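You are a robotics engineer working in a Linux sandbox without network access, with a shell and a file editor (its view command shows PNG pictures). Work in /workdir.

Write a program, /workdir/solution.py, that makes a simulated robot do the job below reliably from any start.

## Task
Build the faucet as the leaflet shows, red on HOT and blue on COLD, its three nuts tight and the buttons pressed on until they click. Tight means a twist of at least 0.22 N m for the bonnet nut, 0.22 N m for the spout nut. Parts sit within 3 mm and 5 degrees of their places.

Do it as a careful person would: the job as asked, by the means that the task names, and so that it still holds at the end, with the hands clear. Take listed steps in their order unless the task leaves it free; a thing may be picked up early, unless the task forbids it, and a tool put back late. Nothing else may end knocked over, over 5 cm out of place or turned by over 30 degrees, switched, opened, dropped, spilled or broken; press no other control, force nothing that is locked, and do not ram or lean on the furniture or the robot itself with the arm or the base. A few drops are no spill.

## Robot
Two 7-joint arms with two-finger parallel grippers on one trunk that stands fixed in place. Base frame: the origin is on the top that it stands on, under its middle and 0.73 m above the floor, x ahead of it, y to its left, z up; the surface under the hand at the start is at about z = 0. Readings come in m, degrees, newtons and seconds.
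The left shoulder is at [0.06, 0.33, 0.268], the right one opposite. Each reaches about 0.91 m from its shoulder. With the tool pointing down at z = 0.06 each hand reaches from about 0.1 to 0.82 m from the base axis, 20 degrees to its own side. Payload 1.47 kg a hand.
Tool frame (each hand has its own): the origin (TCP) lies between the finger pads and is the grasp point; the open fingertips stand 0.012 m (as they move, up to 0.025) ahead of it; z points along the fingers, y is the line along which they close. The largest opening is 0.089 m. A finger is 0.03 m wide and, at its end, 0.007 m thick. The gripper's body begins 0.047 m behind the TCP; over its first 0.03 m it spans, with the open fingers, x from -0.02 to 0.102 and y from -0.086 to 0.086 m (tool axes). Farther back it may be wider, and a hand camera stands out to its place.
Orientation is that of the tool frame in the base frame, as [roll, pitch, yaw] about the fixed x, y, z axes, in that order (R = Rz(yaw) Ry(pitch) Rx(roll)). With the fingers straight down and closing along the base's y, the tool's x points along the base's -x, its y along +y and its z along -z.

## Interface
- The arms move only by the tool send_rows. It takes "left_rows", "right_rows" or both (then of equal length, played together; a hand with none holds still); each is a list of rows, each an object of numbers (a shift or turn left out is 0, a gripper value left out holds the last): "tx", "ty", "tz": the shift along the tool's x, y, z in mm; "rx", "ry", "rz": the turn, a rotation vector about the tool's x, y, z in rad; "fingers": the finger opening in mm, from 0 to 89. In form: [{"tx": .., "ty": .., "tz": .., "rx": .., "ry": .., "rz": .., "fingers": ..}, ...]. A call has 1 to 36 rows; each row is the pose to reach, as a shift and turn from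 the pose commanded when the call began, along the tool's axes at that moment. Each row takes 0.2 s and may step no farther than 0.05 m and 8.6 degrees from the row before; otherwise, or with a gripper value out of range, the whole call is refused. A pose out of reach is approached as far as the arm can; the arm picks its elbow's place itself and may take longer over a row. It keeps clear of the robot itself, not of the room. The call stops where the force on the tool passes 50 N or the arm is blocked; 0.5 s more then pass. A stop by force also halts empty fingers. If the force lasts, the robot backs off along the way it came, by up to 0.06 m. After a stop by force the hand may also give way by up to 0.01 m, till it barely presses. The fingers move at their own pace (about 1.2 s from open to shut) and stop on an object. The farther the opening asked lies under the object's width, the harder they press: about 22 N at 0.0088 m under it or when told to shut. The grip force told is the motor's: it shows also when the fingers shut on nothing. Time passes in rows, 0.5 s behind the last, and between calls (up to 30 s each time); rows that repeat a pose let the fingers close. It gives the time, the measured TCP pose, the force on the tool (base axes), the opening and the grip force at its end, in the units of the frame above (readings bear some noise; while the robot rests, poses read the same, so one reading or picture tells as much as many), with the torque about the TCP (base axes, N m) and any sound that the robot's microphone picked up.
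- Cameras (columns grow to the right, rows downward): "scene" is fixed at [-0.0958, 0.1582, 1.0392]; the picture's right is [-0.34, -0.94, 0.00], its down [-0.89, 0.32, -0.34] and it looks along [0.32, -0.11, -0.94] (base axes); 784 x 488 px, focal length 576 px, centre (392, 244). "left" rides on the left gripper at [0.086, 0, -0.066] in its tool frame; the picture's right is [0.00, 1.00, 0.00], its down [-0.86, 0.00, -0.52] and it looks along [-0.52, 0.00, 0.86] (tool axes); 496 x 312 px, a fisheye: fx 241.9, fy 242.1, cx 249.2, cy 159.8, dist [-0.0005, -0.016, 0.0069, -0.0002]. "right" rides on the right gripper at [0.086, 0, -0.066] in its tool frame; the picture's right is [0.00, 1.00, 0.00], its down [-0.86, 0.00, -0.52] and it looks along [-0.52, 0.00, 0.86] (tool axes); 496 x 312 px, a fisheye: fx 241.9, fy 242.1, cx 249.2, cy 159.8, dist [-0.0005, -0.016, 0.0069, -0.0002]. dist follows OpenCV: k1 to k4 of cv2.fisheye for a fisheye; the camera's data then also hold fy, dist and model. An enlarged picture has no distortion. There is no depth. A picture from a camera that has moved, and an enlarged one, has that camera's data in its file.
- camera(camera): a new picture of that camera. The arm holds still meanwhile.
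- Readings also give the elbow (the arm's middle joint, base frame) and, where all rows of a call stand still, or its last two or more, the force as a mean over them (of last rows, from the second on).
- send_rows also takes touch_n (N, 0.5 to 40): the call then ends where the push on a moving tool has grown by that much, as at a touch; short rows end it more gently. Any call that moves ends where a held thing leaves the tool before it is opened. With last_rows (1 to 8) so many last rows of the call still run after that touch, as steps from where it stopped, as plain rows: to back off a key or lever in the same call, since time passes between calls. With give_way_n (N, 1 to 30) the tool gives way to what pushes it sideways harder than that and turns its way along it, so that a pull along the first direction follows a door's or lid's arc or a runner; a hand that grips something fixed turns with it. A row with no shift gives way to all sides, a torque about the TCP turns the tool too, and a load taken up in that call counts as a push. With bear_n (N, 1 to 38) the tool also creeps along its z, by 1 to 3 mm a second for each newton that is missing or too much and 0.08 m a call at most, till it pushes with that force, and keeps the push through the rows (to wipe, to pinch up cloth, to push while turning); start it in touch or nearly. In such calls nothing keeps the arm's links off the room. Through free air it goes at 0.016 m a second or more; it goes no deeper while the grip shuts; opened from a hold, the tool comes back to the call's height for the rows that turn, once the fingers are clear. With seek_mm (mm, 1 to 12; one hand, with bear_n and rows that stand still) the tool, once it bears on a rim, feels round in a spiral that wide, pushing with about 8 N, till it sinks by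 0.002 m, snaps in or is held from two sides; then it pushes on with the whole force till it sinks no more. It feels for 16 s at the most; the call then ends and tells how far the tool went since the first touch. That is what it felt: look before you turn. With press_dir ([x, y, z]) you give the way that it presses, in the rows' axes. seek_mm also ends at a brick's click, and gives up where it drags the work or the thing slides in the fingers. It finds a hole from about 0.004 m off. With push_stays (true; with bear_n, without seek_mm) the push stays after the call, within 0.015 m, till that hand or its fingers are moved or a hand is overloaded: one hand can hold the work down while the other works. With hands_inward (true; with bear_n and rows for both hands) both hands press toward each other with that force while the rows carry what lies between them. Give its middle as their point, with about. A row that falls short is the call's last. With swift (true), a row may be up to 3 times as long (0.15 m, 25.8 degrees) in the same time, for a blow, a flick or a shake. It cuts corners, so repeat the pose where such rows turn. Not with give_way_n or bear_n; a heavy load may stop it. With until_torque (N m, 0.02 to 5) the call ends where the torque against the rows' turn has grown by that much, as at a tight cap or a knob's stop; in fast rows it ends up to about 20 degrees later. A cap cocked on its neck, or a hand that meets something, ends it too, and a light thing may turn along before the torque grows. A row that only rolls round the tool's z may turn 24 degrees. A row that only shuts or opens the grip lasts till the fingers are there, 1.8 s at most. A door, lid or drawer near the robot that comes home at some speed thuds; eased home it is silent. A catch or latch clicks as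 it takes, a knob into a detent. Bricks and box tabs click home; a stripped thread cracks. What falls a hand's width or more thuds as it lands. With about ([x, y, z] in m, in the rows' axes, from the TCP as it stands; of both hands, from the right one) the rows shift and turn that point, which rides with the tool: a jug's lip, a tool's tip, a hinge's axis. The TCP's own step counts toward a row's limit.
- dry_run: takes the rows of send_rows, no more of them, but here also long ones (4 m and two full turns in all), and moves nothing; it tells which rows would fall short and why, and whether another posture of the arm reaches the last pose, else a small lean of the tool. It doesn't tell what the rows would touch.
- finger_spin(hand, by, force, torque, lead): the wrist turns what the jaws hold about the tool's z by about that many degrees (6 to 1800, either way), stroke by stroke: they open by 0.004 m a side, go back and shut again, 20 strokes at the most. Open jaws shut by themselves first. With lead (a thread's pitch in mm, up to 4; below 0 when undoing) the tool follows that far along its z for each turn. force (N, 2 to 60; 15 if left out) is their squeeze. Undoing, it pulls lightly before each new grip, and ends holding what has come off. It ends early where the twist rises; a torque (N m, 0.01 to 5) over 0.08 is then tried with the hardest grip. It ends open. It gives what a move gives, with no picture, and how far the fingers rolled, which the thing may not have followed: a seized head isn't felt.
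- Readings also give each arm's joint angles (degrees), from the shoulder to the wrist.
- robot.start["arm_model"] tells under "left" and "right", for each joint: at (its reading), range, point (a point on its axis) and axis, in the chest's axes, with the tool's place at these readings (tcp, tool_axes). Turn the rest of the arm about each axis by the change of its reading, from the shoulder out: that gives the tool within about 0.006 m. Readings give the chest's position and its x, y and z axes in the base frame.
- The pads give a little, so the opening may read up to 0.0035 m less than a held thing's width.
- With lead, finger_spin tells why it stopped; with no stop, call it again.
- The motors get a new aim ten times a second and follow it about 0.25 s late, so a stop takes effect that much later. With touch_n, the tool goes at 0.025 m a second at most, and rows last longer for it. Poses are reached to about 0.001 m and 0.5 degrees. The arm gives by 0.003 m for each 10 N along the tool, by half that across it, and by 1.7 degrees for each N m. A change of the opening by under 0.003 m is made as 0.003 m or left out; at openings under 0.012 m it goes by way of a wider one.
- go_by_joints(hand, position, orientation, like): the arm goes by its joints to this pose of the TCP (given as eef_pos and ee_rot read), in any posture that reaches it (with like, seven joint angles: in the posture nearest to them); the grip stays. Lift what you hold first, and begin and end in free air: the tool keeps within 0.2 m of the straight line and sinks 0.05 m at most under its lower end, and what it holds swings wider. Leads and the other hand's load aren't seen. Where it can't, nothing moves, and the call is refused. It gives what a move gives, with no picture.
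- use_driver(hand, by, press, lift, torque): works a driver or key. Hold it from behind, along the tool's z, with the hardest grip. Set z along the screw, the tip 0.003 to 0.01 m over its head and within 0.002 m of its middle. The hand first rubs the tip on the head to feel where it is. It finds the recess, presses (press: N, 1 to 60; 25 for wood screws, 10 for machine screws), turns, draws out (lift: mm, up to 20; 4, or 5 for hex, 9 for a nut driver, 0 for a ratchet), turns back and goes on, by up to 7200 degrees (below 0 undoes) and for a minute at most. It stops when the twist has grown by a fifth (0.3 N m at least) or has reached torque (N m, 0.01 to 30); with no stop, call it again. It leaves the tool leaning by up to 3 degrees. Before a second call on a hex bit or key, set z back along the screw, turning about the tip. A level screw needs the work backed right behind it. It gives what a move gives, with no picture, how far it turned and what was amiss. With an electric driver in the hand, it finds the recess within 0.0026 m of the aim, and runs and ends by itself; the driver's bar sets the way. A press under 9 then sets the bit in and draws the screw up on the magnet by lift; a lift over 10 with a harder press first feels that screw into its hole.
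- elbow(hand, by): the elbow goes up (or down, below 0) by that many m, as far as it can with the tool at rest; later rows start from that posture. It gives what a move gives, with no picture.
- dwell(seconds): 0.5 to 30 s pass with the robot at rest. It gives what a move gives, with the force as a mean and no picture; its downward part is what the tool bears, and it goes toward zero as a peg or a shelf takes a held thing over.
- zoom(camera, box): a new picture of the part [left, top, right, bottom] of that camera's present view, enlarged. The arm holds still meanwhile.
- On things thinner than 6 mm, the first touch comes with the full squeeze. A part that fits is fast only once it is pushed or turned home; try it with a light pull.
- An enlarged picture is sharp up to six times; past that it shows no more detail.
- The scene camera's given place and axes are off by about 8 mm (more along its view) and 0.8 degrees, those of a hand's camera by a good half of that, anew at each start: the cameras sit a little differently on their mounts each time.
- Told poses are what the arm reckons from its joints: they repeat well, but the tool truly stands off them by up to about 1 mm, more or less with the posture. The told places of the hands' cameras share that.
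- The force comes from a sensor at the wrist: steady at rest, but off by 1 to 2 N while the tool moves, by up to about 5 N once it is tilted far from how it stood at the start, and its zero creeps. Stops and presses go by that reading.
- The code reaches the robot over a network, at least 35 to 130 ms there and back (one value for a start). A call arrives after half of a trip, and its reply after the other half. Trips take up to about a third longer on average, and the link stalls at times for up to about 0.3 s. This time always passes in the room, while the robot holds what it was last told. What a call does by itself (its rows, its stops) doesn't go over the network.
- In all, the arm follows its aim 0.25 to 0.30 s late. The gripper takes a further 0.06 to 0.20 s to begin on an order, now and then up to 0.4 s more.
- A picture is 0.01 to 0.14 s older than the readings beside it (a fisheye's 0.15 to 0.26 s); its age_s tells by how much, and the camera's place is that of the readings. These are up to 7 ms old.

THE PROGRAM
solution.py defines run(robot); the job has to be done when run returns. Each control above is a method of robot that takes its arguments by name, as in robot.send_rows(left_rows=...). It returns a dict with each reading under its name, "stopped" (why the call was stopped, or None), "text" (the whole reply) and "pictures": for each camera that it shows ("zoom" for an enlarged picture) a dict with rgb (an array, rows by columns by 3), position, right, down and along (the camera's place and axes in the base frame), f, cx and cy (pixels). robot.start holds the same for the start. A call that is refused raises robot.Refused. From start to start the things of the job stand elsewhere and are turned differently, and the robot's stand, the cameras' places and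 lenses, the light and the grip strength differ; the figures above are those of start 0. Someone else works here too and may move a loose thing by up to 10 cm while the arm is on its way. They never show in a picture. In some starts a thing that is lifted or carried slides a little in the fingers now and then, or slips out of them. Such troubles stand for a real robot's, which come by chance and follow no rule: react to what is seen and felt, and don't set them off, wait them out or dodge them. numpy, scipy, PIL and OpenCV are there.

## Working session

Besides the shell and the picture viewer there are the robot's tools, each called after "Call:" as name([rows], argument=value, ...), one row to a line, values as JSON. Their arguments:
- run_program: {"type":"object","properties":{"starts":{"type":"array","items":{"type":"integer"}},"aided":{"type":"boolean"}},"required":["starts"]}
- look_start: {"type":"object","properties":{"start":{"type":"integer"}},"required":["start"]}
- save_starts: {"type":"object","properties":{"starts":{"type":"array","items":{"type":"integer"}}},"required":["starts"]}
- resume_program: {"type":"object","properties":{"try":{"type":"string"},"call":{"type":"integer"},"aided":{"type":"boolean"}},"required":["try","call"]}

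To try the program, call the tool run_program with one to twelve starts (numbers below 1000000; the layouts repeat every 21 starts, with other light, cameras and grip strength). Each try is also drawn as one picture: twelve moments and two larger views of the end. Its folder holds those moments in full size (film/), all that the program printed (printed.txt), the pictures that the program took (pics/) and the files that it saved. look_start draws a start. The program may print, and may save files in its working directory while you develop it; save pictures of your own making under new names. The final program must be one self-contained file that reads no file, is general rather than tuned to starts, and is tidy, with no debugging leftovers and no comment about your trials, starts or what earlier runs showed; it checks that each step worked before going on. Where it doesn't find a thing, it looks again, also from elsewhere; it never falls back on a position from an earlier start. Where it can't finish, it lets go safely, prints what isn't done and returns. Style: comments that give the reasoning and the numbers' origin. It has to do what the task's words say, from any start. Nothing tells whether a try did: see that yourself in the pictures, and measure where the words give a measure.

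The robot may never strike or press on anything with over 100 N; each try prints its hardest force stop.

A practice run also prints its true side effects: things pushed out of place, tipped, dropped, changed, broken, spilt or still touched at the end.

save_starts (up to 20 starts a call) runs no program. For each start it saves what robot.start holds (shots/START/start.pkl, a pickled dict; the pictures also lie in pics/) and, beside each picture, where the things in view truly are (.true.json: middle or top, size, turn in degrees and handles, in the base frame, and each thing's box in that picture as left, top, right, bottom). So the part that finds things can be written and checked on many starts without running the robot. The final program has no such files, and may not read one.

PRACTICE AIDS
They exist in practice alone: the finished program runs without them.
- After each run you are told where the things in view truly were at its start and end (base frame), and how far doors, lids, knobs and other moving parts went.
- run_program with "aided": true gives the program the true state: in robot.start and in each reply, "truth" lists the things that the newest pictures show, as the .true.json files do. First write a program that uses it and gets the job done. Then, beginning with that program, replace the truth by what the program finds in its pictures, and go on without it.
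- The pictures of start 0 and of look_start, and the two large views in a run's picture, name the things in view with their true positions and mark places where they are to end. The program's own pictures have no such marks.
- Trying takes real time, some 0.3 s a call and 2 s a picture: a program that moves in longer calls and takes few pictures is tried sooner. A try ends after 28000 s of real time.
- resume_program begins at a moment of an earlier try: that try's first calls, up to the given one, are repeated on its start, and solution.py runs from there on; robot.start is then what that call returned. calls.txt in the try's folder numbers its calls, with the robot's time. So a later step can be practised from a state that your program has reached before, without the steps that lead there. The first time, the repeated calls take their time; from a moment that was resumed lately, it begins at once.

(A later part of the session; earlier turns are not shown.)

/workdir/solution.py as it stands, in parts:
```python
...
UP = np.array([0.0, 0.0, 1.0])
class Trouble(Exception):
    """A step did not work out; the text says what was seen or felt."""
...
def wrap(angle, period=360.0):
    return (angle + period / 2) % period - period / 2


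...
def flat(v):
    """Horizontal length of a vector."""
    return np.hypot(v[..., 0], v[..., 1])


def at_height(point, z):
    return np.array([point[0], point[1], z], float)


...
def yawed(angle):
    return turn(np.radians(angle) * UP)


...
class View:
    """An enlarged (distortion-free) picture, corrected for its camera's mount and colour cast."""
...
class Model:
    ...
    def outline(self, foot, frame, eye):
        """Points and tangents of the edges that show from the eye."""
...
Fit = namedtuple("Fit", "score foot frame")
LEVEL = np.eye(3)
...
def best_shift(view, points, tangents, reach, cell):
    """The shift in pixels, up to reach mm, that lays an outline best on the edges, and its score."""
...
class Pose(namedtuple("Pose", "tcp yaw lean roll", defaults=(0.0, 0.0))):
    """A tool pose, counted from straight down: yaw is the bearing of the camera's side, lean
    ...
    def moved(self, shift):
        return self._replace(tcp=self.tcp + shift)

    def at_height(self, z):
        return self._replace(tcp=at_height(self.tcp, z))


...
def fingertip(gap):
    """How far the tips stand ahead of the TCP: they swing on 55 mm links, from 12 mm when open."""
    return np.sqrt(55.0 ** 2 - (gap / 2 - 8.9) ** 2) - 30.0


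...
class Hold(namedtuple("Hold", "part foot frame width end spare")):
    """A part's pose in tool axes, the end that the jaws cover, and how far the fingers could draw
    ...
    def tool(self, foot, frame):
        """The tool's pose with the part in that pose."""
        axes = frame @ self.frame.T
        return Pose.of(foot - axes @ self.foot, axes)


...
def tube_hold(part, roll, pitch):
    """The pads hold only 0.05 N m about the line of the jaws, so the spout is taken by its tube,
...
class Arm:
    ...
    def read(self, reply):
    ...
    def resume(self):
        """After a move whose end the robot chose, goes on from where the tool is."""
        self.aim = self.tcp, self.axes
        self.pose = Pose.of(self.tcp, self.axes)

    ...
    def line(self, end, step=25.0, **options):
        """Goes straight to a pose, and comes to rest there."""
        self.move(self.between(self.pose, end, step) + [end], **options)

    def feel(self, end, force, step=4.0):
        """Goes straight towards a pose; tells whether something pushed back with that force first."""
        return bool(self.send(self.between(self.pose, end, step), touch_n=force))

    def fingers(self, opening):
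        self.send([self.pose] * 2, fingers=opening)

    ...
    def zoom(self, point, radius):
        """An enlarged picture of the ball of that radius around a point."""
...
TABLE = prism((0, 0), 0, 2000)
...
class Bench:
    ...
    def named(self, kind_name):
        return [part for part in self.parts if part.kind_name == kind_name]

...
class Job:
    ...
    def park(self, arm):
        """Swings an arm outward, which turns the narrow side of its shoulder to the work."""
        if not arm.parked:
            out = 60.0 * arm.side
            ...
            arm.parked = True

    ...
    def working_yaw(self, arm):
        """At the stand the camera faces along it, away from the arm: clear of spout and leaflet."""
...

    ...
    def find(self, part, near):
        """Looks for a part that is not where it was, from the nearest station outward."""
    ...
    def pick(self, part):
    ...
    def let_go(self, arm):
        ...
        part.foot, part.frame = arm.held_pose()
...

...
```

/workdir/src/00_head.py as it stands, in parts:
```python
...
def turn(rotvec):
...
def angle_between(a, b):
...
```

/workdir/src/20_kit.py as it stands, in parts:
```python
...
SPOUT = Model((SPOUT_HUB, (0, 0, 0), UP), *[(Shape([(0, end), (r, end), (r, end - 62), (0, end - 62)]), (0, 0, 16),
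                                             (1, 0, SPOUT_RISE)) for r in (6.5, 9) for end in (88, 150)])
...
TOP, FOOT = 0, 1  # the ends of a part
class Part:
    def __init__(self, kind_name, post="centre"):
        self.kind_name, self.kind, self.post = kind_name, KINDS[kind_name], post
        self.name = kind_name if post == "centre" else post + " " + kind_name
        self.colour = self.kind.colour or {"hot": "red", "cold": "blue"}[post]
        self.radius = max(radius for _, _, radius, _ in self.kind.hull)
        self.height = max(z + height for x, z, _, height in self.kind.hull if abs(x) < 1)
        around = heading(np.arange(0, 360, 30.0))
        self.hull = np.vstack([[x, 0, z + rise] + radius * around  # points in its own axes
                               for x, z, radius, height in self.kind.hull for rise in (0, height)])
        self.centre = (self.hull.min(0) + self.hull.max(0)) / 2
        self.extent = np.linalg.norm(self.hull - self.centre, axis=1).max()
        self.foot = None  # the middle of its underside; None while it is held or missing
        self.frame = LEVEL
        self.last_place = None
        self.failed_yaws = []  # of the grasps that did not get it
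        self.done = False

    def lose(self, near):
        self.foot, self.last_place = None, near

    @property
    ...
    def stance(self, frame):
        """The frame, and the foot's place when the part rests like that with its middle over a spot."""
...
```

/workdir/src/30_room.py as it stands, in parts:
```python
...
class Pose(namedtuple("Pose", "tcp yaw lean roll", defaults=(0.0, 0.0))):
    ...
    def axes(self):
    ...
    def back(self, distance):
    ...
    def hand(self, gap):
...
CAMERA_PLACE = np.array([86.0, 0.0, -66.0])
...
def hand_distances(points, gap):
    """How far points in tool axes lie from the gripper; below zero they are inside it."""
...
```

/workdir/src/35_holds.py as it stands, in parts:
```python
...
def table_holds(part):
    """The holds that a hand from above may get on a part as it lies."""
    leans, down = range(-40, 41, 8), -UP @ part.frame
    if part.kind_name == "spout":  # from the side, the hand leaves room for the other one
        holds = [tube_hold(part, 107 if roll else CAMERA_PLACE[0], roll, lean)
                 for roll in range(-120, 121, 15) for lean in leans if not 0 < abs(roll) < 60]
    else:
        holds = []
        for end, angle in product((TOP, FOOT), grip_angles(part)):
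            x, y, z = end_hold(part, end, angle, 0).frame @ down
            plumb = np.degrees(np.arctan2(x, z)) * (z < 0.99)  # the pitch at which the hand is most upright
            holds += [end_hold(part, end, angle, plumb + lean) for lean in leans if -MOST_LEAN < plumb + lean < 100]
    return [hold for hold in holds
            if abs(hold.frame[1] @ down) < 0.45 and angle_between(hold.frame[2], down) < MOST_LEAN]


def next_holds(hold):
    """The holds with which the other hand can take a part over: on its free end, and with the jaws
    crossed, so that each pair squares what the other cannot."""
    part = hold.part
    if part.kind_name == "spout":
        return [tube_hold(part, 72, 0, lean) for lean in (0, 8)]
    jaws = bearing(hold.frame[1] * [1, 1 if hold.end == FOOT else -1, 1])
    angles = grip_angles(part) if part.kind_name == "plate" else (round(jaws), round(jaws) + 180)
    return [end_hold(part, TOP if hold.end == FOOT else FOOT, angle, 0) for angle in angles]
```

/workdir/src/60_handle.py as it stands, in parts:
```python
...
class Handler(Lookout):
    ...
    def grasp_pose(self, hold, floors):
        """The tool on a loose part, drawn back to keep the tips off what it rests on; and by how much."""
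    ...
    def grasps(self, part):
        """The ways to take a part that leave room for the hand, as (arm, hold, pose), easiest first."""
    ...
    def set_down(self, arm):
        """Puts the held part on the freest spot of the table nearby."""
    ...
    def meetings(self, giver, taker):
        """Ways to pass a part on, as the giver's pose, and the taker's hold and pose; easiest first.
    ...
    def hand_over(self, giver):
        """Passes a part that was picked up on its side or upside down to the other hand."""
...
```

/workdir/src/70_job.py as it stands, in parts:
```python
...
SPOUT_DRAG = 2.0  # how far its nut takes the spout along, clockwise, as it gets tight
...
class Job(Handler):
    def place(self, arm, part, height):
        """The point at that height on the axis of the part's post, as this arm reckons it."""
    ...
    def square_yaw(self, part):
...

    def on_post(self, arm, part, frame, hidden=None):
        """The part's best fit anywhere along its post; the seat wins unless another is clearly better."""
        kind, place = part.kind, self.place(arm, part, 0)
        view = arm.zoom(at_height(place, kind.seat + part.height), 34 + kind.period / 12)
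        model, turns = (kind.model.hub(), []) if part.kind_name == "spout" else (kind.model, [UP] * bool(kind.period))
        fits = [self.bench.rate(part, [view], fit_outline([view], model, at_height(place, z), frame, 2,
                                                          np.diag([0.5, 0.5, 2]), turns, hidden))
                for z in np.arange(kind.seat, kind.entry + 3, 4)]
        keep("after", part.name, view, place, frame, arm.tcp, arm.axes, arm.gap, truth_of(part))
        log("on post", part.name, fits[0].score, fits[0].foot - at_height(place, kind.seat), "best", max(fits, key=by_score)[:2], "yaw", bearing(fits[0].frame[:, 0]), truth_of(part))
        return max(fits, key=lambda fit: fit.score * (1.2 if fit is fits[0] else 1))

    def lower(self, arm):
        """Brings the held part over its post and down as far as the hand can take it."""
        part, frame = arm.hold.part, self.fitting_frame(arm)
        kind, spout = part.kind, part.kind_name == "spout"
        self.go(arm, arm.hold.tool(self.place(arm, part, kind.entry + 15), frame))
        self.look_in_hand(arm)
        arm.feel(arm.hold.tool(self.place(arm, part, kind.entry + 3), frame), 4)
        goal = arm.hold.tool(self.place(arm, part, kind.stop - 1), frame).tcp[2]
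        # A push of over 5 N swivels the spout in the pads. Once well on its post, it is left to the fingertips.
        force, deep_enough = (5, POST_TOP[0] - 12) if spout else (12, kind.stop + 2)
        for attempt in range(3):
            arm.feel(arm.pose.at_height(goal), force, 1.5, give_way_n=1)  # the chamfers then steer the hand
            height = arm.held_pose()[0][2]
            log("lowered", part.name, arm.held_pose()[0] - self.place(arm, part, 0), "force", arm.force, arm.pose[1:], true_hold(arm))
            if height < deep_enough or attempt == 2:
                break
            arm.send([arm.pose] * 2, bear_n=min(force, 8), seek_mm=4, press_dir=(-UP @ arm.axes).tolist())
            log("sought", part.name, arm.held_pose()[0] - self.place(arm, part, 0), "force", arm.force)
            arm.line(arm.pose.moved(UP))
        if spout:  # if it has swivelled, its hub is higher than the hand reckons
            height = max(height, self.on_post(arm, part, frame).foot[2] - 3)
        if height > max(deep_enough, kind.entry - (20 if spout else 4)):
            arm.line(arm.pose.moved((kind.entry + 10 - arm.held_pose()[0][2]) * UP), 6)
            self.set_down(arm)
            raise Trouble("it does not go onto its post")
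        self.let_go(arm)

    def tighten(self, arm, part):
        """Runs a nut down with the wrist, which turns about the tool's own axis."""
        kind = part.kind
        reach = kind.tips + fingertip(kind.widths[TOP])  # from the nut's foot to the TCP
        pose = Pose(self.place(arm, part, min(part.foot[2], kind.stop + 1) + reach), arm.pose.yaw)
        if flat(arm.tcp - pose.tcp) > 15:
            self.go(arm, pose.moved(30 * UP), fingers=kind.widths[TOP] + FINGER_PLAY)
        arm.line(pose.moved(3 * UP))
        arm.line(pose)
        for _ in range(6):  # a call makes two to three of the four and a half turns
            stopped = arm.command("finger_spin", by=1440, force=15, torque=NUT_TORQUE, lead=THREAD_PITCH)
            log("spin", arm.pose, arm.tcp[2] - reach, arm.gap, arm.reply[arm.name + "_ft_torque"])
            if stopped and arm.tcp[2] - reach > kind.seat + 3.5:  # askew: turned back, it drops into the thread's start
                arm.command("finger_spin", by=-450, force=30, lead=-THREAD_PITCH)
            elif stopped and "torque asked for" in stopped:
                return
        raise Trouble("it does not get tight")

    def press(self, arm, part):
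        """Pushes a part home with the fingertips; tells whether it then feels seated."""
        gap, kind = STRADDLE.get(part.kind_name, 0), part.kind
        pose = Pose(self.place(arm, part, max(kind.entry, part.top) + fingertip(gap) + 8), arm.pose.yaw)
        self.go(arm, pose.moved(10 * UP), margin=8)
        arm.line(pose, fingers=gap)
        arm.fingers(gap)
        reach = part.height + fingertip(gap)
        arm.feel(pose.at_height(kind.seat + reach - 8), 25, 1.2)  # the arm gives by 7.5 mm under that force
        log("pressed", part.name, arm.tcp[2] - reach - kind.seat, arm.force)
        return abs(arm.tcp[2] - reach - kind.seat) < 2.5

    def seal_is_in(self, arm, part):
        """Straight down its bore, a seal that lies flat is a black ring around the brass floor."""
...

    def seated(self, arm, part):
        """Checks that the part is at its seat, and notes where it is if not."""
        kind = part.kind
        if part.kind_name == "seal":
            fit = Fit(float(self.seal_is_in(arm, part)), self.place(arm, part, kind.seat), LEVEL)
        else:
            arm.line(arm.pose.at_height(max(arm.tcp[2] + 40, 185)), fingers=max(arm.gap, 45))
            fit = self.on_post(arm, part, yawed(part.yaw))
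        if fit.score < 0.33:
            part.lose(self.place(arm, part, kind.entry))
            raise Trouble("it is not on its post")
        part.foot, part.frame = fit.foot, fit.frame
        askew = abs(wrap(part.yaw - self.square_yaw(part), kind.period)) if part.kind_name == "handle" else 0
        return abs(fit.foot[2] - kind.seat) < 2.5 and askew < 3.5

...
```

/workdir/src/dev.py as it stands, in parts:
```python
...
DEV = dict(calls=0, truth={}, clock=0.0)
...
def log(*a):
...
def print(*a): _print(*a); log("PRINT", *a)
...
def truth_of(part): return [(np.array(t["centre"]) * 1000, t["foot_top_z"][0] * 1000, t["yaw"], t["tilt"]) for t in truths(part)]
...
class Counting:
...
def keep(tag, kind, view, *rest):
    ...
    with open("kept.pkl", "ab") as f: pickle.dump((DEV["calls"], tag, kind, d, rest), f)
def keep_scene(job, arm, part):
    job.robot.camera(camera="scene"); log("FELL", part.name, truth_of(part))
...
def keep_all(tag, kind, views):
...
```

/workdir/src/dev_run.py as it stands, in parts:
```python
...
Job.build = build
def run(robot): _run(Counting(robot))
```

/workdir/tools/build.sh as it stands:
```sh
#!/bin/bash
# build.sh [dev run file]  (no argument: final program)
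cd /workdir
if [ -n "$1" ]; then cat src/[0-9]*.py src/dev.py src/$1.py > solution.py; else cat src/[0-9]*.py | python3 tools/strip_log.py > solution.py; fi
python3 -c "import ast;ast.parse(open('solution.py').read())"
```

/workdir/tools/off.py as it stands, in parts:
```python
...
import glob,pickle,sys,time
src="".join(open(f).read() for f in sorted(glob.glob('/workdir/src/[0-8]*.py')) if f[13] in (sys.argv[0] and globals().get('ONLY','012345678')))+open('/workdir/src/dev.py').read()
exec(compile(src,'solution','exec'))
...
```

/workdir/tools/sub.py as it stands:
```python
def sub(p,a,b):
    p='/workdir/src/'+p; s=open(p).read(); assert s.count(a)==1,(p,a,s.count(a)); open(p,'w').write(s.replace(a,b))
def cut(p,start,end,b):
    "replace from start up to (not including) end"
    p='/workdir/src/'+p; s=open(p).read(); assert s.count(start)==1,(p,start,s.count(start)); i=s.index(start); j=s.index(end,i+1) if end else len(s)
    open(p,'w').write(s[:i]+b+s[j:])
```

```bash
cd /workdir; cp -r src old/src4; cat > /tmp/e1.py <<'EOF'
exec(open('/workdir/tools/sub.py').read())
sub('20_kit.py', '''        self.done = False

    def lose(self, near):
        self.foot, self.last_place = None, near
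''', '''        self.on_post = self.done = False

    def lose(self, near):
        self.foot, self.last_place, self.on_post = None, near, False
''')
cut('70_job.py', '    def seated(self, arm, part):', None, '''    def see_on_post(self, arm, part):
        """Looks whether the part is on its post, and notes how it sits there."""
        if part.kind_name == "seal":
            fit = Fit(float(self.seal_is_in(arm, part)), self.place(arm, part, part.kind.seat), LEVEL)
        else:
            self.go_over_post(arm, part, 185, max(arm.gap, 45))
            fit = self.measure_on_post(arm, part, yawed(part.yaw))
        part.foot, part.frame, part.on_post = fit.foot, fit.frame, True
        if fit.score < 0.33:
            part.lose(self.place(arm, part, part.kind.entry))
        return part.on_post

    def sits_right(self, arm, part):
        if not self.see_on_post(arm, part):
            raise Trouble("it is not on its post")
        askew = abs(wrap(part.yaw - self.square_yaw(part), 90)) if part.kind_name == "handle" else 0
        return abs(part.foot[2] - part.kind.seat) < 2.5 and askew < 3.5

    def square_spout(self, arm):
        """Tells whether the spout still points straight ahead after its nut was tightened. If not,
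        shutting the jaws around its tube turns it back."""
        (spout,) = self.bench.named("spout")
        foot, square = self.place(arm, spout, spout.kind.seat), yawed(self.square_yaw(spout))
        self.go(arm, Pose(at_height(foot + square @ [90, 0, 0], 250), self.working_yaw(arm)), fingers=60)
        view = arm.zoom(foot + square @ [75, 0, 45], 100)
        turned = [square @ yawed(angle) for angle in np.arange(-20, 20.1, 0.5)]
        spout.frame = max(turned, key=lambda frame: best_shift(view, *SPOUT.outline(foot, frame, view.eye), 0.5, 0.4)[1])
        keep("spout", "spout", view, foot, square, truth_of(spout))
        log("spout yaw", wrap(spout.yaw - self.square_yaw(spout)), truth_of(spout), self.square_yaw(spout))
        if abs(wrap(spout.yaw - self.square_yaw(spout))) < 3:
            return True
        pose = tube_hold(spout, 90, 0, 0).tool(foot, square @ yawed(SPOUT_DRAG / 2))
        self.go(arm, pose.moved(50 * UP), fingers=89)
        arm.feel(pose, 8)
        arm.fingers(20)
        arm.fingers(60)
        arm.line(pose.moved(50 * UP))
        return False

    def finish(self, arm, part):
        """Makes a part that is on its post fast, and checks it. What does not sit right is taken
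        off again by the next attempt, except for a nut, which that one tightens anew."""
        if part.kind_name.endswith("nut"):
            self.tighten(arm, part)
            part.done = self.sits_right(arm, part) and (part.kind_name != "spout nut" or self.square_spout(arm))
        elif part.kind_name in ("spout", "button"):
            part.on_post = self.press(arm, part) or self.sits_right(arm, part)
            part.done = part.on_post and (part.kind_name == "spout" or "snap" in arm.heard)
        else:
            if not (seated := self.sits_right(arm, part)):
                self.press(arm, part)
                seated = self.sits_right(arm, part)
            part.on_post = part.done = seated
        if not part.done:
            raise Trouble("it does not sit right")
        part.foot = self.place(arm, part, part.kind.seat)

    def fit(self, part):
        """One attempt to fit a part, from wherever the last attempt left it."""
        arm = min(self.arms, key=lambda arm: (not arm.hold, arm.parked))
        if arm.hold and arm.hold.part is not part:
            self.set_down(arm)
        if not arm.hold and part.foot is None:
            fell_at_post = part.last_place is not None and flat(part.last_place - self.place(arm, part, 0)) < 20
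            if not (fell_at_post and self.see_on_post(arm, part)):
                self.find(part)
        if not part.on_post:
            arm = arm if arm.hold else self.pick(part)
            while not arm.hold.ready:
                arm = self.hand_over(arm)
            self.lower(arm)
        self.finish(arm, part)

    def build(self):
        persist("the survey", self.survey, 3)
        for part in self.bench.parts:
            for arm in self.arms:
                arm.heard = ""
            persist("the " + part.name, lambda: self.fit(part), 10)

    def withdraw(self):
        for arm in sorted(self.arms, key=lambda arm: not arm.hold):
            if arm.hold:
                persist("putting a part down", lambda: arm.hold and self.set_down(arm), 2)
            persist("clearing the hands", lambda: self.park(arm), 2)


def persist(name, step, attempts):
    for _ in range(attempts):
        try:
            return step()
        except Trouble as trouble:
            print(f"Trouble with {name}: {trouble}")
    raise Trouble(f"{attempts} attempts at {name} have failed")
''')
sub('70_job.py', 'def on_post(self, arm, part, frame, hidden=None):', 'def measure_on_post(self, arm, part, frame):')
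sub('70_job.py', 'np.diag([0.5, 0.5, 2]), turns, hidden))', 'np.diag([0.5, 0.5, 2]), turns))')
sub('70_job.py', 'self.on_post(arm, part, frame).foot[2]', 'self.measure_on_post(arm, part, frame).foot[2]')
sub('70_job.py', '''            raise Trouble("it does not go onto its post")
        self.let_go(arm)
''', '''            raise Trouble("it does not go onto its post")
        self.let_go(arm)
        part.on_post = True

    def go_over_post(self, arm, part, height, gap):
        """Brings the empty hand upright over the part's post, and only there changes the fingers' gap."""
        pose = Pose(self.place(arm, part, height), arm.pose.yaw)
        if flat(arm.tcp - pose.tcp) > 25 and (part.kind_name != "spout" or not part.on_post):
            pose = pose._replace(yaw=self.working_yaw(arm))
        self.go(arm, pose, margin=8)
        if abs(arm.gap - gap) > 3:
            arm.fingers(gap)
''')
cut('70_job.py', '        pose = Pose(self.place(arm, part, min(part.foot[2], kind.stop + 1) + reach), arm.pose.yaw)', '        arm.line(pose.moved(3 * UP))', '''        place = self.place(arm, part, min(part.foot[2], kind.stop + 1) + reach)
        if np.linalg.norm(arm.tcp - place) > 15:
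            self.go_over_post(arm, part, place[2] + 30, kind.widths[TOP] + FINGER_PLAY)
        pose = Pose(place, arm.pose.yaw)
''')
cut('70_job.py', '        pose = Pose(self.place(arm, part, max(kind.entry, part.top)', '        log("pressed"', '''        reach = part.height + fingertip(gap)  # from the part's foot to the TCP
        self.go_over_post(arm, part, max(kind.entry, part.top) + fingertip(gap) + 10, gap)
        arm.feel(arm.pose.at_height(kind.seat + reach - 8), 25, 1.2)  # the arm gives by 7.5 mm under that force
''')
open('/workdir/src/90_run.py','w').write('''

def run(robot):
    job = Job(robot)
    for stage in (job.build, job.withdraw):
        try:
            stage()
        except Trouble as trouble:
            print("Giving up:", trouble)
    missing = [part.name for part in job.bench.parts if not part.done]
    print("Not done: " + ", ".join(missing) if missing else "The faucet is built.")
''')
# dev
cut('dev.py', 'def keep_scene(job, arm, part):', None, '''def keep_all(tag, kind, views, *rest):
    for v in views: keep(tag, kind, v, *rest)
def dev_lifted(job, arm): pass
def packed(v):
    d = dict(v.__dict__); d["fields"] = {}; d["rgb"] = cv2.imencode(".png", v.rgb)[1]; return d
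def unpacked(d):
    v = View.__new__(View); v.__dict__.update(d); v.rgb = cv2.imdecode(d["rgb"], 1); return v
def save_state(job):
    if not os.path.exists("first.pkl"): pickle.dump({(a.name, s): [packed(v) for v in vs] for (a, s), vs in job.first_views.items()}, open("first.pkl", "wb"))
    P = job.bench.parts
    st = dict(bench={k: v for k, v in job.bench.__dict__.items() if k != "parts"}, parts=[{k: v for k, v in p.__dict__.items() if k != "kind"} for p in P],
              arms=[dict(mount=a.mount, parked=a.parked, gains=a.gains, posts=a.posts, lens=a.lens, bias=a.bias, heard=a.heard) for a in job.arms],
              holds=[a.hold and (P.index(a.hold.part), tuple(a.hold[1:])) for a in job.arms], calls=DEV["calls"])
    pickle.dump(st, open("state_%d.pkl" % DEV["calls"], "wb"))
def restore(job, path):
    st = pickle.load(open(path, "rb")); job.bench.__dict__.update(st["bench"]); DEV["calls"] += st["calls"]
    for p, d in zip(job.bench.parts, st["parts"]): p.__dict__.update(d)
    for a, d, h in zip(job.arms, st["arms"], st["holds"]):
        a.__dict__.update(d); a.hold = h and Hold(job.bench.parts[h[0]], *h[1]); a.read(a.reply); a.resume()
    names = {a.name: a for a in job.arms}
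    job.first_views = {(names[n], s): [unpacked(d) for d in ds] for (n, s), ds in pickle.load(open(os.path.dirname(path) + "/first.pkl", "rb")).items()}
    return job
def resumed(robot, path):
    robot = Counting(robot)
    robot.start = dict(robot.dwell(seconds=0.5), pictures=pickle.load(open("/workdir/shots/0/start.pkl", "rb"))["pictures"])
    return restore(Job(robot), path)
_fit, _run = Job.fit, run
def fit(self, part):
    if part.done: return
    save_state(self); log("=====", part.name, "cpu", time.process_time()); return _fit(self, part)
Job.fit = fit
def guarded(f):
    try: f()
    except Exception:
        import traceback; log("CRASH", traceback.format_exc()); raise
def carry_on(robot, path, upto=99):
    job = resumed(robot, path); job.survey = lambda: None
    def go():
        try: job.build()
        except Trouble as t: print("Giving up:", t)
        job.withdraw()
    guarded(go)
''')
open('/workdir/src/dev_run.py','w').write('''

def run(robot): guarded(lambda: _run(Counting(robot)))
''')
EOF
python3 /tmp/e1.py; sed -i 's/f\[13\] in (sys.argv\[0\] and globals().get(.ONLY.,.012345678.))/True/; s/\[0-8\]\*.py/[0-9]*.py/' tools/off.py; head -5 tools/off.py; tools/build.sh dev_run; python3 -m pyflakes solution.py 2>&1 | head; python3 --version; cat tools/t8.py
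```

```text
"""offline harness: exec the sources, load kept views"""
import glob,pickle,sys,time
src="".join(open(f).read() for f in sorted(glob.glob('/workdir/src/[0-9]*.py')) if True)+open('/workdir/src/dev.py').read()
exec(compile(src,'solution','exec'))
def kept(run,tag=None,kind=None):
python3.13: No module named pyflakes
Python 3.13.15
ONLY='01234'
exec(open('/workdir/tools/off.py').read())
def truename(p): return TRUE_NAME.get(p.kind_name, p.name if p.kind_name in ("cartridge","button") else p.kind_name)
for run in SURVEYS[int(sys.argv[1])::2]:
    K,T=survey_of(run); V=[k[2] for k in K]; t=time.time()
    lines=[]
    def log(*a): lines.append(a[1][:5]+':'+','.join('%d'%(100*x) for x in a[3][:3]))
    b=Bench(); ok=b.find_body(V); b.find_leaflet(V); b.read_labels(V); b.find_parts(V)
    bad=[]
    for p in b.parts:
        if p.foot is None: bad.append(p.name+' MISSING'); continue
        c=p.foot+p.frame@[83*(p.kind_name=='spout'),0,0]
        L=[(flat(np.array(x['centre'])*1000-c),x['yaw']) for x in T if x['name']==truename(p)]
        if L:
            d,y=min(L); dy=wrap(p.yaw-y+(90 if p.kind_name=='spout' else 0),p.kind.period) if p.kind.period else 0
            if d>13 or abs(dy)>4: bad.append('%s off %.0f yaw %.0f'%(p.name,d,dy))
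    for x in T:
        if not any(p.foot is not None and truename(p)==x['name'] and flat(np.array(x['centre'])*1000-p.foot-p.frame@[83*(p.kind_name=='spout'),0,0])<16 for p in b.parts): bad.append('UNFOUND '+x['name'])
    print(run,ok,b.hot_side,'yaw',round(bearing(b.frame[:,0])),'%.0fs'%(time.time()-t),' '.join(lines),'| nut',b.named('spout nut')[0].foot,bad,flush=True)
    pickle.dump(dict(b.__dict__,parts=[(p.foot,p.frame) for p in b.parts]),open('/workdir/runs/%s/bench.pkl'%run,'wb'))
```

```bash
cd /workdir; cat tools/t18.py; cat > tools/t20.py <<'EOF'
exec(open('/workdir/tools/off.py').read())
def log(*a): pass
class Fake:
    start=pickle.load(open('/workdir/shots/0/start.pkl','rb'))
    class Refused(Exception): pass
job=Job(Fake()); b=job.bench; b.middle=np.array([330.,0,0])
seen=set()
for part in b.parts:
    if part.kind_name in seen: continue
    seen.add(part.kind_name)
    tips={"plate":[(0,0),(180,0)],"spout":[(0,0),(0,14),(96,0),(-96,0)],"handle":[(0,0),(20,0),(14,14),(160,0),(180,0)],"cartridge":[(0,0),(81,0),(105,0)]}.get(part.kind_name,[(0,0),(90,0),(180,0)])
    for tip in tips:
      for yaw in (20,130):
        t=time.time()
        part.frame,off=part.stance(yawed(yaw)@turn(np.radians([*tip,0]))); part.foot=np.array([300,290.,0])+off
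        G=job.grasps(part); line='%s %s yaw %d: %d grasps'%(part.kind_name,tip,yaw,len(G))
        if G:
            arm,hold,pose=G[0]
            pose,back=job.grasp_pose(hold,[TABLE]); hold=hold._replace(foot=hold.foot+back*UP)
            line+=' %s end %d pitch %.0f lean %.0f roll %.0f back %.1f'%(arm.name,hold.end,hold.pitch,pose.lean,pose.roll,back)
            n=0
            while not hold.ready and n<3:
                n+=1; other=job.arms[arm is job.arms[0]]; arm.hold=hold; arm.gap=hold.width; f,part.foot=part.foot,None
                M=job.meetings(arm,other); arm.hold=None; part.foot=f
                if not M: line+=' | NO MEETING'; break
                give,take,p=M[0]
                room=hand_distances((p.hand(take.width+8)-give.tcp)@give.axes,hold.width).min()
                line+=' | %d meet g(%.0f %.0f %.0f) t(%.0f %.0f %.0f) jaws %.0f room %.1f end %d'%(len(M),*give[1:],*p[1:],angle_between(give.axes[:,1],p.axes[:,1]),room,take.end)
                arm,hold=other,take
        print(line,'%.1fs'%(time.time()-t)); part.foot=None
EOF
python3 tools/t20.py
```

```text
exec(open('/workdir/tools/off.py').read())
class Fake:
    start=pickle.load(open('/workdir/shots/0/start.pkl','rb'))
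def job_of(path):
    st=pickle.load(open(path,'rb')); job=Job(Fake); job.bench.__dict__.update(st["bench"])
    for p,d in zip(job.bench.parts,st["parts"]): p.__dict__.update(d)
    for a,d in zip(job.arms,st["arms"]): a.__dict__.update(d)
    return job
def why(job,p,n=6):
    b=job.bench; floors,things=b.around(p); _print(p.name,p.foot,p.yaw,b.middle,'floors',np.array(floors)); rows=[]
    for hold in table_holds(p):
        pose,back=job.grasp_pose(hold,floors); near=job.approach(hold,pose); hv=job.hover(near)
        pts=np.vstack([q.tcp+hand_points(hold.width+12)@q.axes.T for q in (pose,near)])
        st=min(max(a.strain(pose),a.strain(hv)) for a in job.arms)
        c=[clearance(pts,things),clearance(pts,COLUMNS),clearance(pts,floors)]
        if st<=0 and back<=hold.spare: rows.append((min(c[:2]),fmt(pose),'%.1f %.1f'%(back,hold.spare),fmt(c),np.array(things[np.argmin([clearance(pts,[t]) for t in things])])))
    for r in sorted(rows,key=lambda r:-r[0])[:n]: _print(*r[1:])
if __name__=='__main__' and len(sys.argv)>2:
    job=job_of(sys.argv[1]); why(job,[p for p in job.bench.parts if p.name==sys.argv[2]][0])
    for p in job.bench.parts:
        if p.foot is not None and not p.done: _print(p.name,p.foot,end='; ')
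plate (0, 0) yaw 20: 7 grasps right end 0 pitch 0 lean 0 roll 0 back 0.0 0.0s
plate (0, 0) yaw 130: 12 grasps right end 0 pitch 0 lean 0 roll 0 back 0.0 0.0s
plate (180, 0) yaw 20: 6 grasps right end 1 pitch 0 lean 0 roll -0 back 0.0 | 35 meet g(75 87 23) t(-75 87 -23) jaws 180 room 0.6 end 0 0.1s
plate (180, 0) yaw 130: 8 grasps right end 1 pitch 0 lean 0 roll -0 back 0.0 | 35 meet g(75 87 23) t(-75 87 -23) jaws 180 room 0.6 end 0 0.1s
diverter (0, 0) yaw 20: 39 grasps right end 0 pitch 0 lean 0 roll 0 back 0.0 0.2s
diverter (0, 0) yaw 130: 38 grasps right end 0 pitch 0 lean 0 roll 0 back 0.0 0.2s
diverter (90, 0) yaw 20: 4 grasps right end 1 pitch 90 lean 0 roll -0 back 5.1 | 16 meet g(-84 -44 17) t(-6 17 -44) jaws 90 room 7.9 end 0 0.1s
diverter (90, 0) yaw 130: 4 grasps right end 1 pitch 90 lean 0 roll -0 back 5.1 | 16 meet g(-84 -44 17) t(-6 17 -44) jaws 90 room 7.9 end 0 0.1s
diverter (180, 0) yaw 20: 39 grasps right end 1 pitch 0 lean -0 roll -0 back 0.0 | 34 meet g(30 45 78) t(-120 78 45) jaws 90 room 7.9 end 0 0.2s
diverter (180, 0) yaw 130: 38 grasps right end 1 pitch 0 lean 0 roll -0 back 0.0 | 34 meet g(120 78 -45) t(-30 45 -78) jaws 90 room 7.9 end 0 0.2s
seal (0, 0) yaw 20: 39 grasps right end 0 pitch 0 lean 0 roll 0 back 0.0 0.2s
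seal (0, 0) yaw 130: 37 grasps right end 0 pitch 0 lean 0 roll 0 back 0.0 0.2s
seal (90, 0) yaw 20: 4 grasps left end 1 pitch 90 lean 0 roll 15 back 6.5 | 14 meet g(86 -45 -10) t(4 10 45) jaws 90 room 1.2 end 0 0.1s
seal (90, 0) yaw 130: 4 grasps left end 1 pitch 90 lean 0 roll -15 back 6.5 | 14 meet g(88 -45 -6) t(2 6 45) jaws 90 room 1.2 end 0 0.1s
seal (180, 0) yaw 20: 26 grasps right end 1 pitch 0 lean -0 roll -0 back 0.0 | 34 meet g(30 45 78) t(-120 78 45) jaws 90 room 1.2 end 0 0.2s
seal (180, 0) yaw 130: 25 grasps right end 1 pitch 0 lean 0 roll -0 back 0.0 | 34 meet g(120 78 -45) t(-30 45 -78) jaws 90 room 1.2 end 0 0.2s
cartridge (0, 0) yaw 20: 38 grasps left end 0 pitch 0 lean 0 roll 0 back 0.0 0.2s
cartridge (0, 0) yaw 130: 39 grasps left end 0 pitch 0 lean 0 roll 0 back 0.0 0.2s
cartridge (81, 0) yaw 20: 4 grasps left end 1 pitch 99 lean -0 roll 15 back 3.7 | 14 meet g(87 -40 -8) t(3 8 40) jaws 90 room 18.5 end 0 0.1s
cartridge (81, 0) yaw 130: 8 grasps left end 1 pitch 99 lean 0 roll -15 back 3.7 | 14 meet g(87 -40 -8) t(3 8 40) jaws 90 room 18.5 end 0 0.1s
cartridge (105, 0) yaw 20: 6 grasps left end 1 pitch 91 lean 16 roll -0 back 0.0 | 13 meet g(84 -43 -17) t(6 17 43) jaws 90 room 18.8 end 0 0.1s
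cartridge (105, 0) yaw 130: 5 grasps left end 1 pitch 91 lean 16 roll -0 back 0.0 | 13 meet g(84 -43 -17) t(6 17 43) jaws 90 room 18.8 end 0 0.1s
ring (0, 0) yaw 20: 21 grasps right end 0 pitch 0 lean 0 roll 0 back 0.1 0.1s
ring (0, 0) yaw 130: 17 grasps right end 0 pitch 0 lean 0 roll 0 back 0.1 0.1s
ring (90, 0) yaw 20: 4 grasps left end 1 pitch 90 lean 0 roll 15 back 0.0 | 14 meet g(86 -45 -10) t(4 10 45) jaws 90 room 5.0 end 0 0.1s
ring (90, 0) yaw 130: 4 grasps left end 1 pitch 90 lean 0 roll -15 back 0.0 | 15 meet g(88 -45 -6) t(2 6 45) jaws 90 room 5.0 end 0 0.1s
ring (180, 0) yaw 20: 21 grasps right end 1 pitch 0 lean -0 roll -0 back 0.1 | 34 meet g(30 45 78) t(-120 78 45) jaws 90 room 10.3 end 0 0.2s
ring (180, 0) yaw 130: 17 grasps right end 1 pitch 0 lean 0 roll -0 back 0.1 | 34 meet g(120 78 -45) t(-30 45 -78) jaws 90 room 10.3 end 0 0.2s
bonnet nut (0, 0) yaw 20: 38 grasps right end 0 pitch 0 lean 0 roll 0 back 0.0 0.2s
bonnet nut (0, 0) yaw 130: 37 grasps right end 0 pitch 0 lean 0 roll 0 back 0.0 0.2s
bonnet nut (90, 0) yaw 20: 7 grasps left end 1 pitch 90 lean 0 roll 15 back 0.0 | 14 meet g(86 -45 -10) t(4 10 45) jaws 90 room 4.2 end 0 0.1s
bonnet nut (90, 0) yaw 130: 7 grasps left end 1 pitch 90 lean 0 roll -15 back 0.0 | 16 meet g(88 -45 -6) t(2 6 45) jaws 90 room 4.2 end 0 0.1s
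bonnet nut (180, 0) yaw 20: 38 grasps right end 1 pitch 0 lean -0 roll -0 back 0.0 | 34 meet g(120 78 -45) t(-30 45 -78) jaws 90 room 9.3 end 0 0.3s
bonnet nut (180, 0) yaw 130: 37 grasps right end 1 pitch 0 lean 0 roll -0 back 0.0 | 34 meet g(120 78 -45) t(-30 45 -78) jaws 90 room 9.3 end 0 0.3s
spout (0, 0) yaw 20: 3 grasps left end 0 pitch 0 lean 0 roll 0 back 0.0 0.0s
spout (0, 0) yaw 130: 6 grasps left end 0 pitch 8 lean -8 roll 0 back 0.0 0.0s
spout (0, 14) yaw 20: 2 grasps left end 0 pitch 0 lean 14 roll 0 back 0.0 0.0s
spout (0, 14) yaw 130: 4 grasps left end 0 pitch 16 lean -2 roll 0 back 0.0 0.0s
spout (96, 0) yaw 20: 6 grasps left end 1 pitch 90 lean -2 roll 6 back 1.1 | NO MEETING 0.1s
spout (96, 0) yaw 130: 7 grasps left end 1 pitch 90 lean -2 roll 6 back 1.1 | NO MEETING 0.1s
spout (-96, 0) yaw 20: 5 grasps left end 1 pitch 93 lean -10 roll -6 back 3.0 | NO MEETING 0.1s
spout (-96, 0) yaw 130: 6 grasps right end 1 pitch 87 lean 6 roll -6 back 2.0 | NO MEETING 0.1s
shroud (0, 0) yaw 20: 38 grasps left end 0 pitch 8 lean -8 roll 0 back 0.0 0.2s
shroud (0, 0) yaw 130: 38 grasps left end 0 pitch 8 lean -8 roll 0 back 0.0 0.2s
shroud (90, 0) yaw 20: 7 grasps left end 1 pitch 90 lean 0 roll 15 back 0.0 | 14 meet g(86 -45 -10) t(4 10 45) jaws 90 room 9.0 end 0 0.1s
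shroud (90, 0) yaw 130: 8 grasps left end 1 pitch 90 lean 0 roll -15 back 0.0 | 16 meet g(88 -45 -6) t(2 6 45) jaws 90 room 9.0 end 0 0.1s
shroud (180, 0) yaw 20: 38 grasps left end 1 pitch 8 lean -8 roll -0 back 0.0 | 34 meet g(-118 75 43) t(28 43 75) jaws 90 room 12.9 end 0 0.2s
shroud (180, 0) yaw 130: 38 grasps left end 1 pitch 8 lean -8 roll 0 back 0.0 | 34 meet g(-118 75 43) t(28 43 75) jaws 90 room 12.9 end 0 0.2s
spout nut (0, 0) yaw 20: 39 grasps right end 0 pitch 0 lean 0 roll 0 back 0.0 0.2s
spout nut (0, 0) yaw 130: 37 grasps right end 0 pitch 0 lean 0 roll 0 back 0.0 0.2s
spout nut (90, 0) yaw 20: 7 grasps left end 1 pitch 90 lean 0 roll 15 back 0.0 | 14 meet g(86 -45 -10) t(4 10 45) jaws 90 room 3.7 end 0 0.1s
spout nut (90, 0) yaw 130: 7 grasps left end 1 pitch 90 lean 0 roll -15 back 0.0 | 16 meet g(88 -45 -6) t(2 6 45) jaws 90 room 3.7 end 0 0.1s
spout nut (180, 0) yaw 20: 39 grasps right end 1 pitch 0 lean -0 roll -0 back 0.0 | 34 meet g(120 78 -45) t(-30 45 -78) jaws 90 room 8.6 end 0 0.2s
spout nut (180, 0) yaw 130: 37 grasps right end 1 pitch 0 lean 0 roll -0 back 0.0 | 34 meet g(120 78 -45) t(-30 45 -78) jaws 90 room 8.6 end 0 0.2s
handle (0, 0) yaw 20: 37 grasps right end 0 pitch 0 lean 0 roll 0 back 0.0 0.1s
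handle (0, 0) yaw 130: 40 grasps right end 0 pitch 0 lean 0 roll 0 back 0.0 0.1s
handle (20, 0) yaw 20: 41 grasps left end 0 pitch 2 lean -16 roll 14 back 0.4 0.1s
handle (20, 0) yaw 130: 33 grasps left end 0 pitch 2 lean -16 roll -14 back 0.4 0.1s
handle (14, 14) yaw 20: 44 grasps left end 0 pitch 0 lean -0 roll 20 back 0.0 0.1s
handle (14, 14) yaw 130: 25 grasps left end 0 pitch 0 lean 0 roll -20 back 0.0 0.0s
handle (160, 0) yaw 20: 16 grasps left end 1 pitch 14 lean -0 roll -14 back 0.0 | 26 meet g(-116 73 42) t(26 42 73) jaws 90 room 7.2 end 0 0.1s
handle (160, 0) yaw 130: 20 grasps left end 1 pitch 14 lean 0 roll 14 back 0.0 | 26 meet g(-117 72 42) t(27 42 72) jaws 90 room 7.2 end 0 0.1s
handle (180, 0) yaw 20: 37 grasps right end 1 pitch 0 lean -0 roll -0 back 0.0 | 34 meet g(120 78 -45) t(-30 45 -78) jaws 90 room 11.7 end 0 0.1s
handle (180, 0) yaw 130: 40 grasps right end 1 pitch 0 lean 0 roll -0 back 0.0 | 34 meet g(120 78 -45) t(-30 45 -78) jaws 90 room 11.7 end 0 0.1s
button (0, 0) yaw 20: 38 grasps right end 0 pitch 0 lean 0 roll 0 back 0.0 0.2s
button (0, 0) yaw 130: 37 grasps right end 0 pitch 0 lean 0 roll 0 back 0.0 0.2s
button (90, 0) yaw 20: 4 grasps left end 1 pitch 90 lean 0 roll 15 back 7.3 | 14 meet g(86 -45 -10) t(4 10 45) jaws 90 room -1.9 end 0 0.1s
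button (90, 0) yaw 130: 4 grasps left end 1 pitch 90 lean 0 roll -15 back 7.3 | 14 meet g(88 -45 -6) t(2 6 45) jaws 90 room -1.9 end 0 0.1s
button (180, 0) yaw 20: 21 grasps right end 1 pitch 0 lean -0 roll -0 back 0.0 | 32 meet g(30 45 78) t(-120 78 45) jaws 90 room -0.5 end 0 0.2s
button (180, 0) yaw 130: 17 grasps right end 1 pitch 0 lean 0 roll -0 back 0.0 | 32 meet g(120 78 -45) t(-30 45 -78) jaws 90 room -0.5 end 0 0.2s
```

```bash
cd /workdir; cat > tools/t21.py <<'EOF'
exec(open('/workdir/tools/off.py').read())
def log(*a): pass
class Fake:
    start=pickle.load(open('/workdir/shots/0/start.pkl','rb'))
job=Job(Fake()); b=job.bench; b.middle=np.array([330.,0,0]); part=b.named('spout')[0]
for roll in (90,-90,60):
  for dg in (107,112):
   for dt in (72,68):
    hold=tube_hold(part,dg,roll,0); out=[]
    for lean in (-24,-16,-8,0,8,16,24):
        take=tube_hold(part,dt,0,lean); give=hold.tool(np.zeros(3),LEVEL); pose=take.tool(np.zeros(3),LEVEL)
        out.append(round(hand_distances((pose.back(5).hand(take.width+8)-give.tcp)@give.axes,hold.width).min(),1))
    _print(roll,dg,dt,np.array(out),give.axes[:,0],give.axes[:,2])
for lean in (-16,0,16): _print(lean,tube_hold(part,72,0,lean).tool(np.zeros(3),LEVEL).axes[:,2])
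EOF
python3 tools/t21.py
```

```text
90 107 72 [ 5.2 -2.6 -5.  -6.1 -9.  -9.  -9. ] [0.9 0.  0.4] [-0.  1. -0.]
90 107 68 [ 9.4  1.6 -5.  -6.1 -9.  -9.  -9. ] [0.9 0.  0.4] [-0.  1. -0.]
90 112 72 [10.5  2.6 -5.  -6.1 -9.  -9.  -9. ] [0.9 0.  0.4] [-0.  1. -0.]
90 112 68 [13.7  6.9 -0.9 -5.3 -9.  -9.  -9. ] [0.9 0.  0.4] [-0.  1. -0.]
-90 107 72 [ 5.2 -2.6 -5.  -6.1 -9.  -9.  -9. ] [ 0.9 -0.   0.4] [-0. -1. -0.]
-90 107 68 [ 9.4  1.6 -5.  -6.1 -9.  -9.  -9. ] [ 0.9 -0.   0.4] [-0. -1. -0.]
-90 112 72 [10.5  2.6 -5.  -6.1 -9.  -9.  -9. ] [ 0.9 -0.   0.4] [-0. -1. -0.]
-90 112 68 [13.7  6.9 -0.9 -5.3 -9.  -9.  -9. ] [ 0.9 -0.   0.4] [-0. -1. -0.]
60 107 72 [-13.3 -16.5 -17.2 -21.1 -24.8 -23.7 -23.9] [0.9 0.  0.4] [ 0.2  0.9 -0.5]
60 107 68 [ -9.  -16.5 -17.2 -20.  -24.9 -23.  -26.8] [0.9 0.  0.4] [ 0.2  0.9 -0.5]
60 112 72 [ -7.9 -16.3 -17.2 -18.9 -25.  -24.1 -26.2] [0.9 0.  0.4] [ 0.2  0.9 -0.5]
60 112 68 [ -3.6 -12.6 -17.2 -17.3 -23.7 -24.8 -25. ] [0.9 0.  0.4] [ 0.2  0.9 -0.5]
-16 [ 0.3 -0.  -1. ]
0 [ 0.  0. -1.]
16 [-0.3  0.  -1. ]
```

```bash
cd /workdir; cat > /tmp/e2.py <<'EOF'
exec(open('/workdir/tools/sub.py').read())
sub('35_holds.py','''        holds = [tube_hold(part, 107 if roll else CAMERA_PLACE[0], roll, lean)
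                 for roll in range(-120, 121, 15) for lean in leans if not 0 < abs(roll) < 60]
''','''        holds = [tube_hold(part, 109 if roll else CAMERA_PLACE[0], roll, lean)
                 for roll in (0, -105, -90, 90, 105) for lean in leans]
''')
sub('35_holds.py','tube_hold(part, 72, 0, lean) for lean in (0, 8)','tube_hold(part, 72, 0, lean) for lean in (-16, -24)')
sub('70_job.py','''            self.set_down(arm)
            raise Trouble("it does not go onto its post")''','''            raise Trouble("it does not go onto its post")''')
cut('70_job.py','    def fit(self, part):','    def build(self):','''    def empty_hands(self):
        for arm in self.arms:
            if arm.hold:
                self.set_down(arm)

    def fit(self, part):
        """One attempt to fit a part, from wherever the last attempt left it."""
        self.empty_hands()
        arm = min(self.arms, key=lambda arm: arm.parked)
        if part.foot is None:
            fell_at_post = part.last_place is not None and flat(part.last_place - self.place(arm, part, 0)) < 20
            if not (fell_at_post and self.see_on_post(arm, part)):
                self.find(part)
        if not part.on_post:
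            arm = self.pick(part)
            while not arm.hold.ready:
                arm = self.hand_over(arm)
            self.lower(arm)
        self.finish(arm, part)

''')
cut('70_job.py','    def withdraw(self):','def persist','''    def withdraw(self):
        persist("putting a part down", self.empty_hands, 3)
        for arm in self.arms:
            persist("clearing the hands", lambda: self.park(arm), 3)


''')
EOF
python3 /tmp/e2.py; python3 tools/t20.py | grep "^spout ("; tools/build.sh dev_run
```

```text
spout (0, 0) yaw 20: 3 grasps left end 0 pitch 0 lean 0 roll 0 back 0.0 0.0s
spout (0, 0) yaw 130: 6 grasps left end 0 pitch 8 lean -8 roll 0 back 0.0 0.0s
spout (0, 14) yaw 20: 2 grasps left end 0 pitch 0 lean 14 roll 0 back 0.0 0.0s
spout (0, 14) yaw 130: 4 grasps left end 0 pitch 16 lean -2 roll 0 back 0.0 0.0s
spout (96, 0) yaw 20: 5 grasps left end 1 pitch 90 lean -2 roll 6 back 1.2 | 20 meet g(9 -19 -43) t(174 17 -44) jaws 90 room 7.0 end 0 0.1s
spout (96, 0) yaw 130: 7 grasps left end 1 pitch 90 lean -2 roll 6 back 1.2 | 20 meet g(9 -19 -43) t(174 17 -44) jaws 90 room 7.0 end 0 0.1s
spout (-96, 0) yaw 20: 5 grasps left end 1 pitch 93 lean -10 roll -6 back 3.1 | 18 meet g(-173 8 44) t(-10 -10 44) jaws 90 room 6.7 end 0 0.1s
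spout (-96, 0) yaw 130: 6 grasps right end 1 pitch 87 lean 6 roll -6 back 2.1 | 12 meet g(-4 -6 44) t(-170 10 44) jaws 90 room -2.3 end 0 0.1s
```

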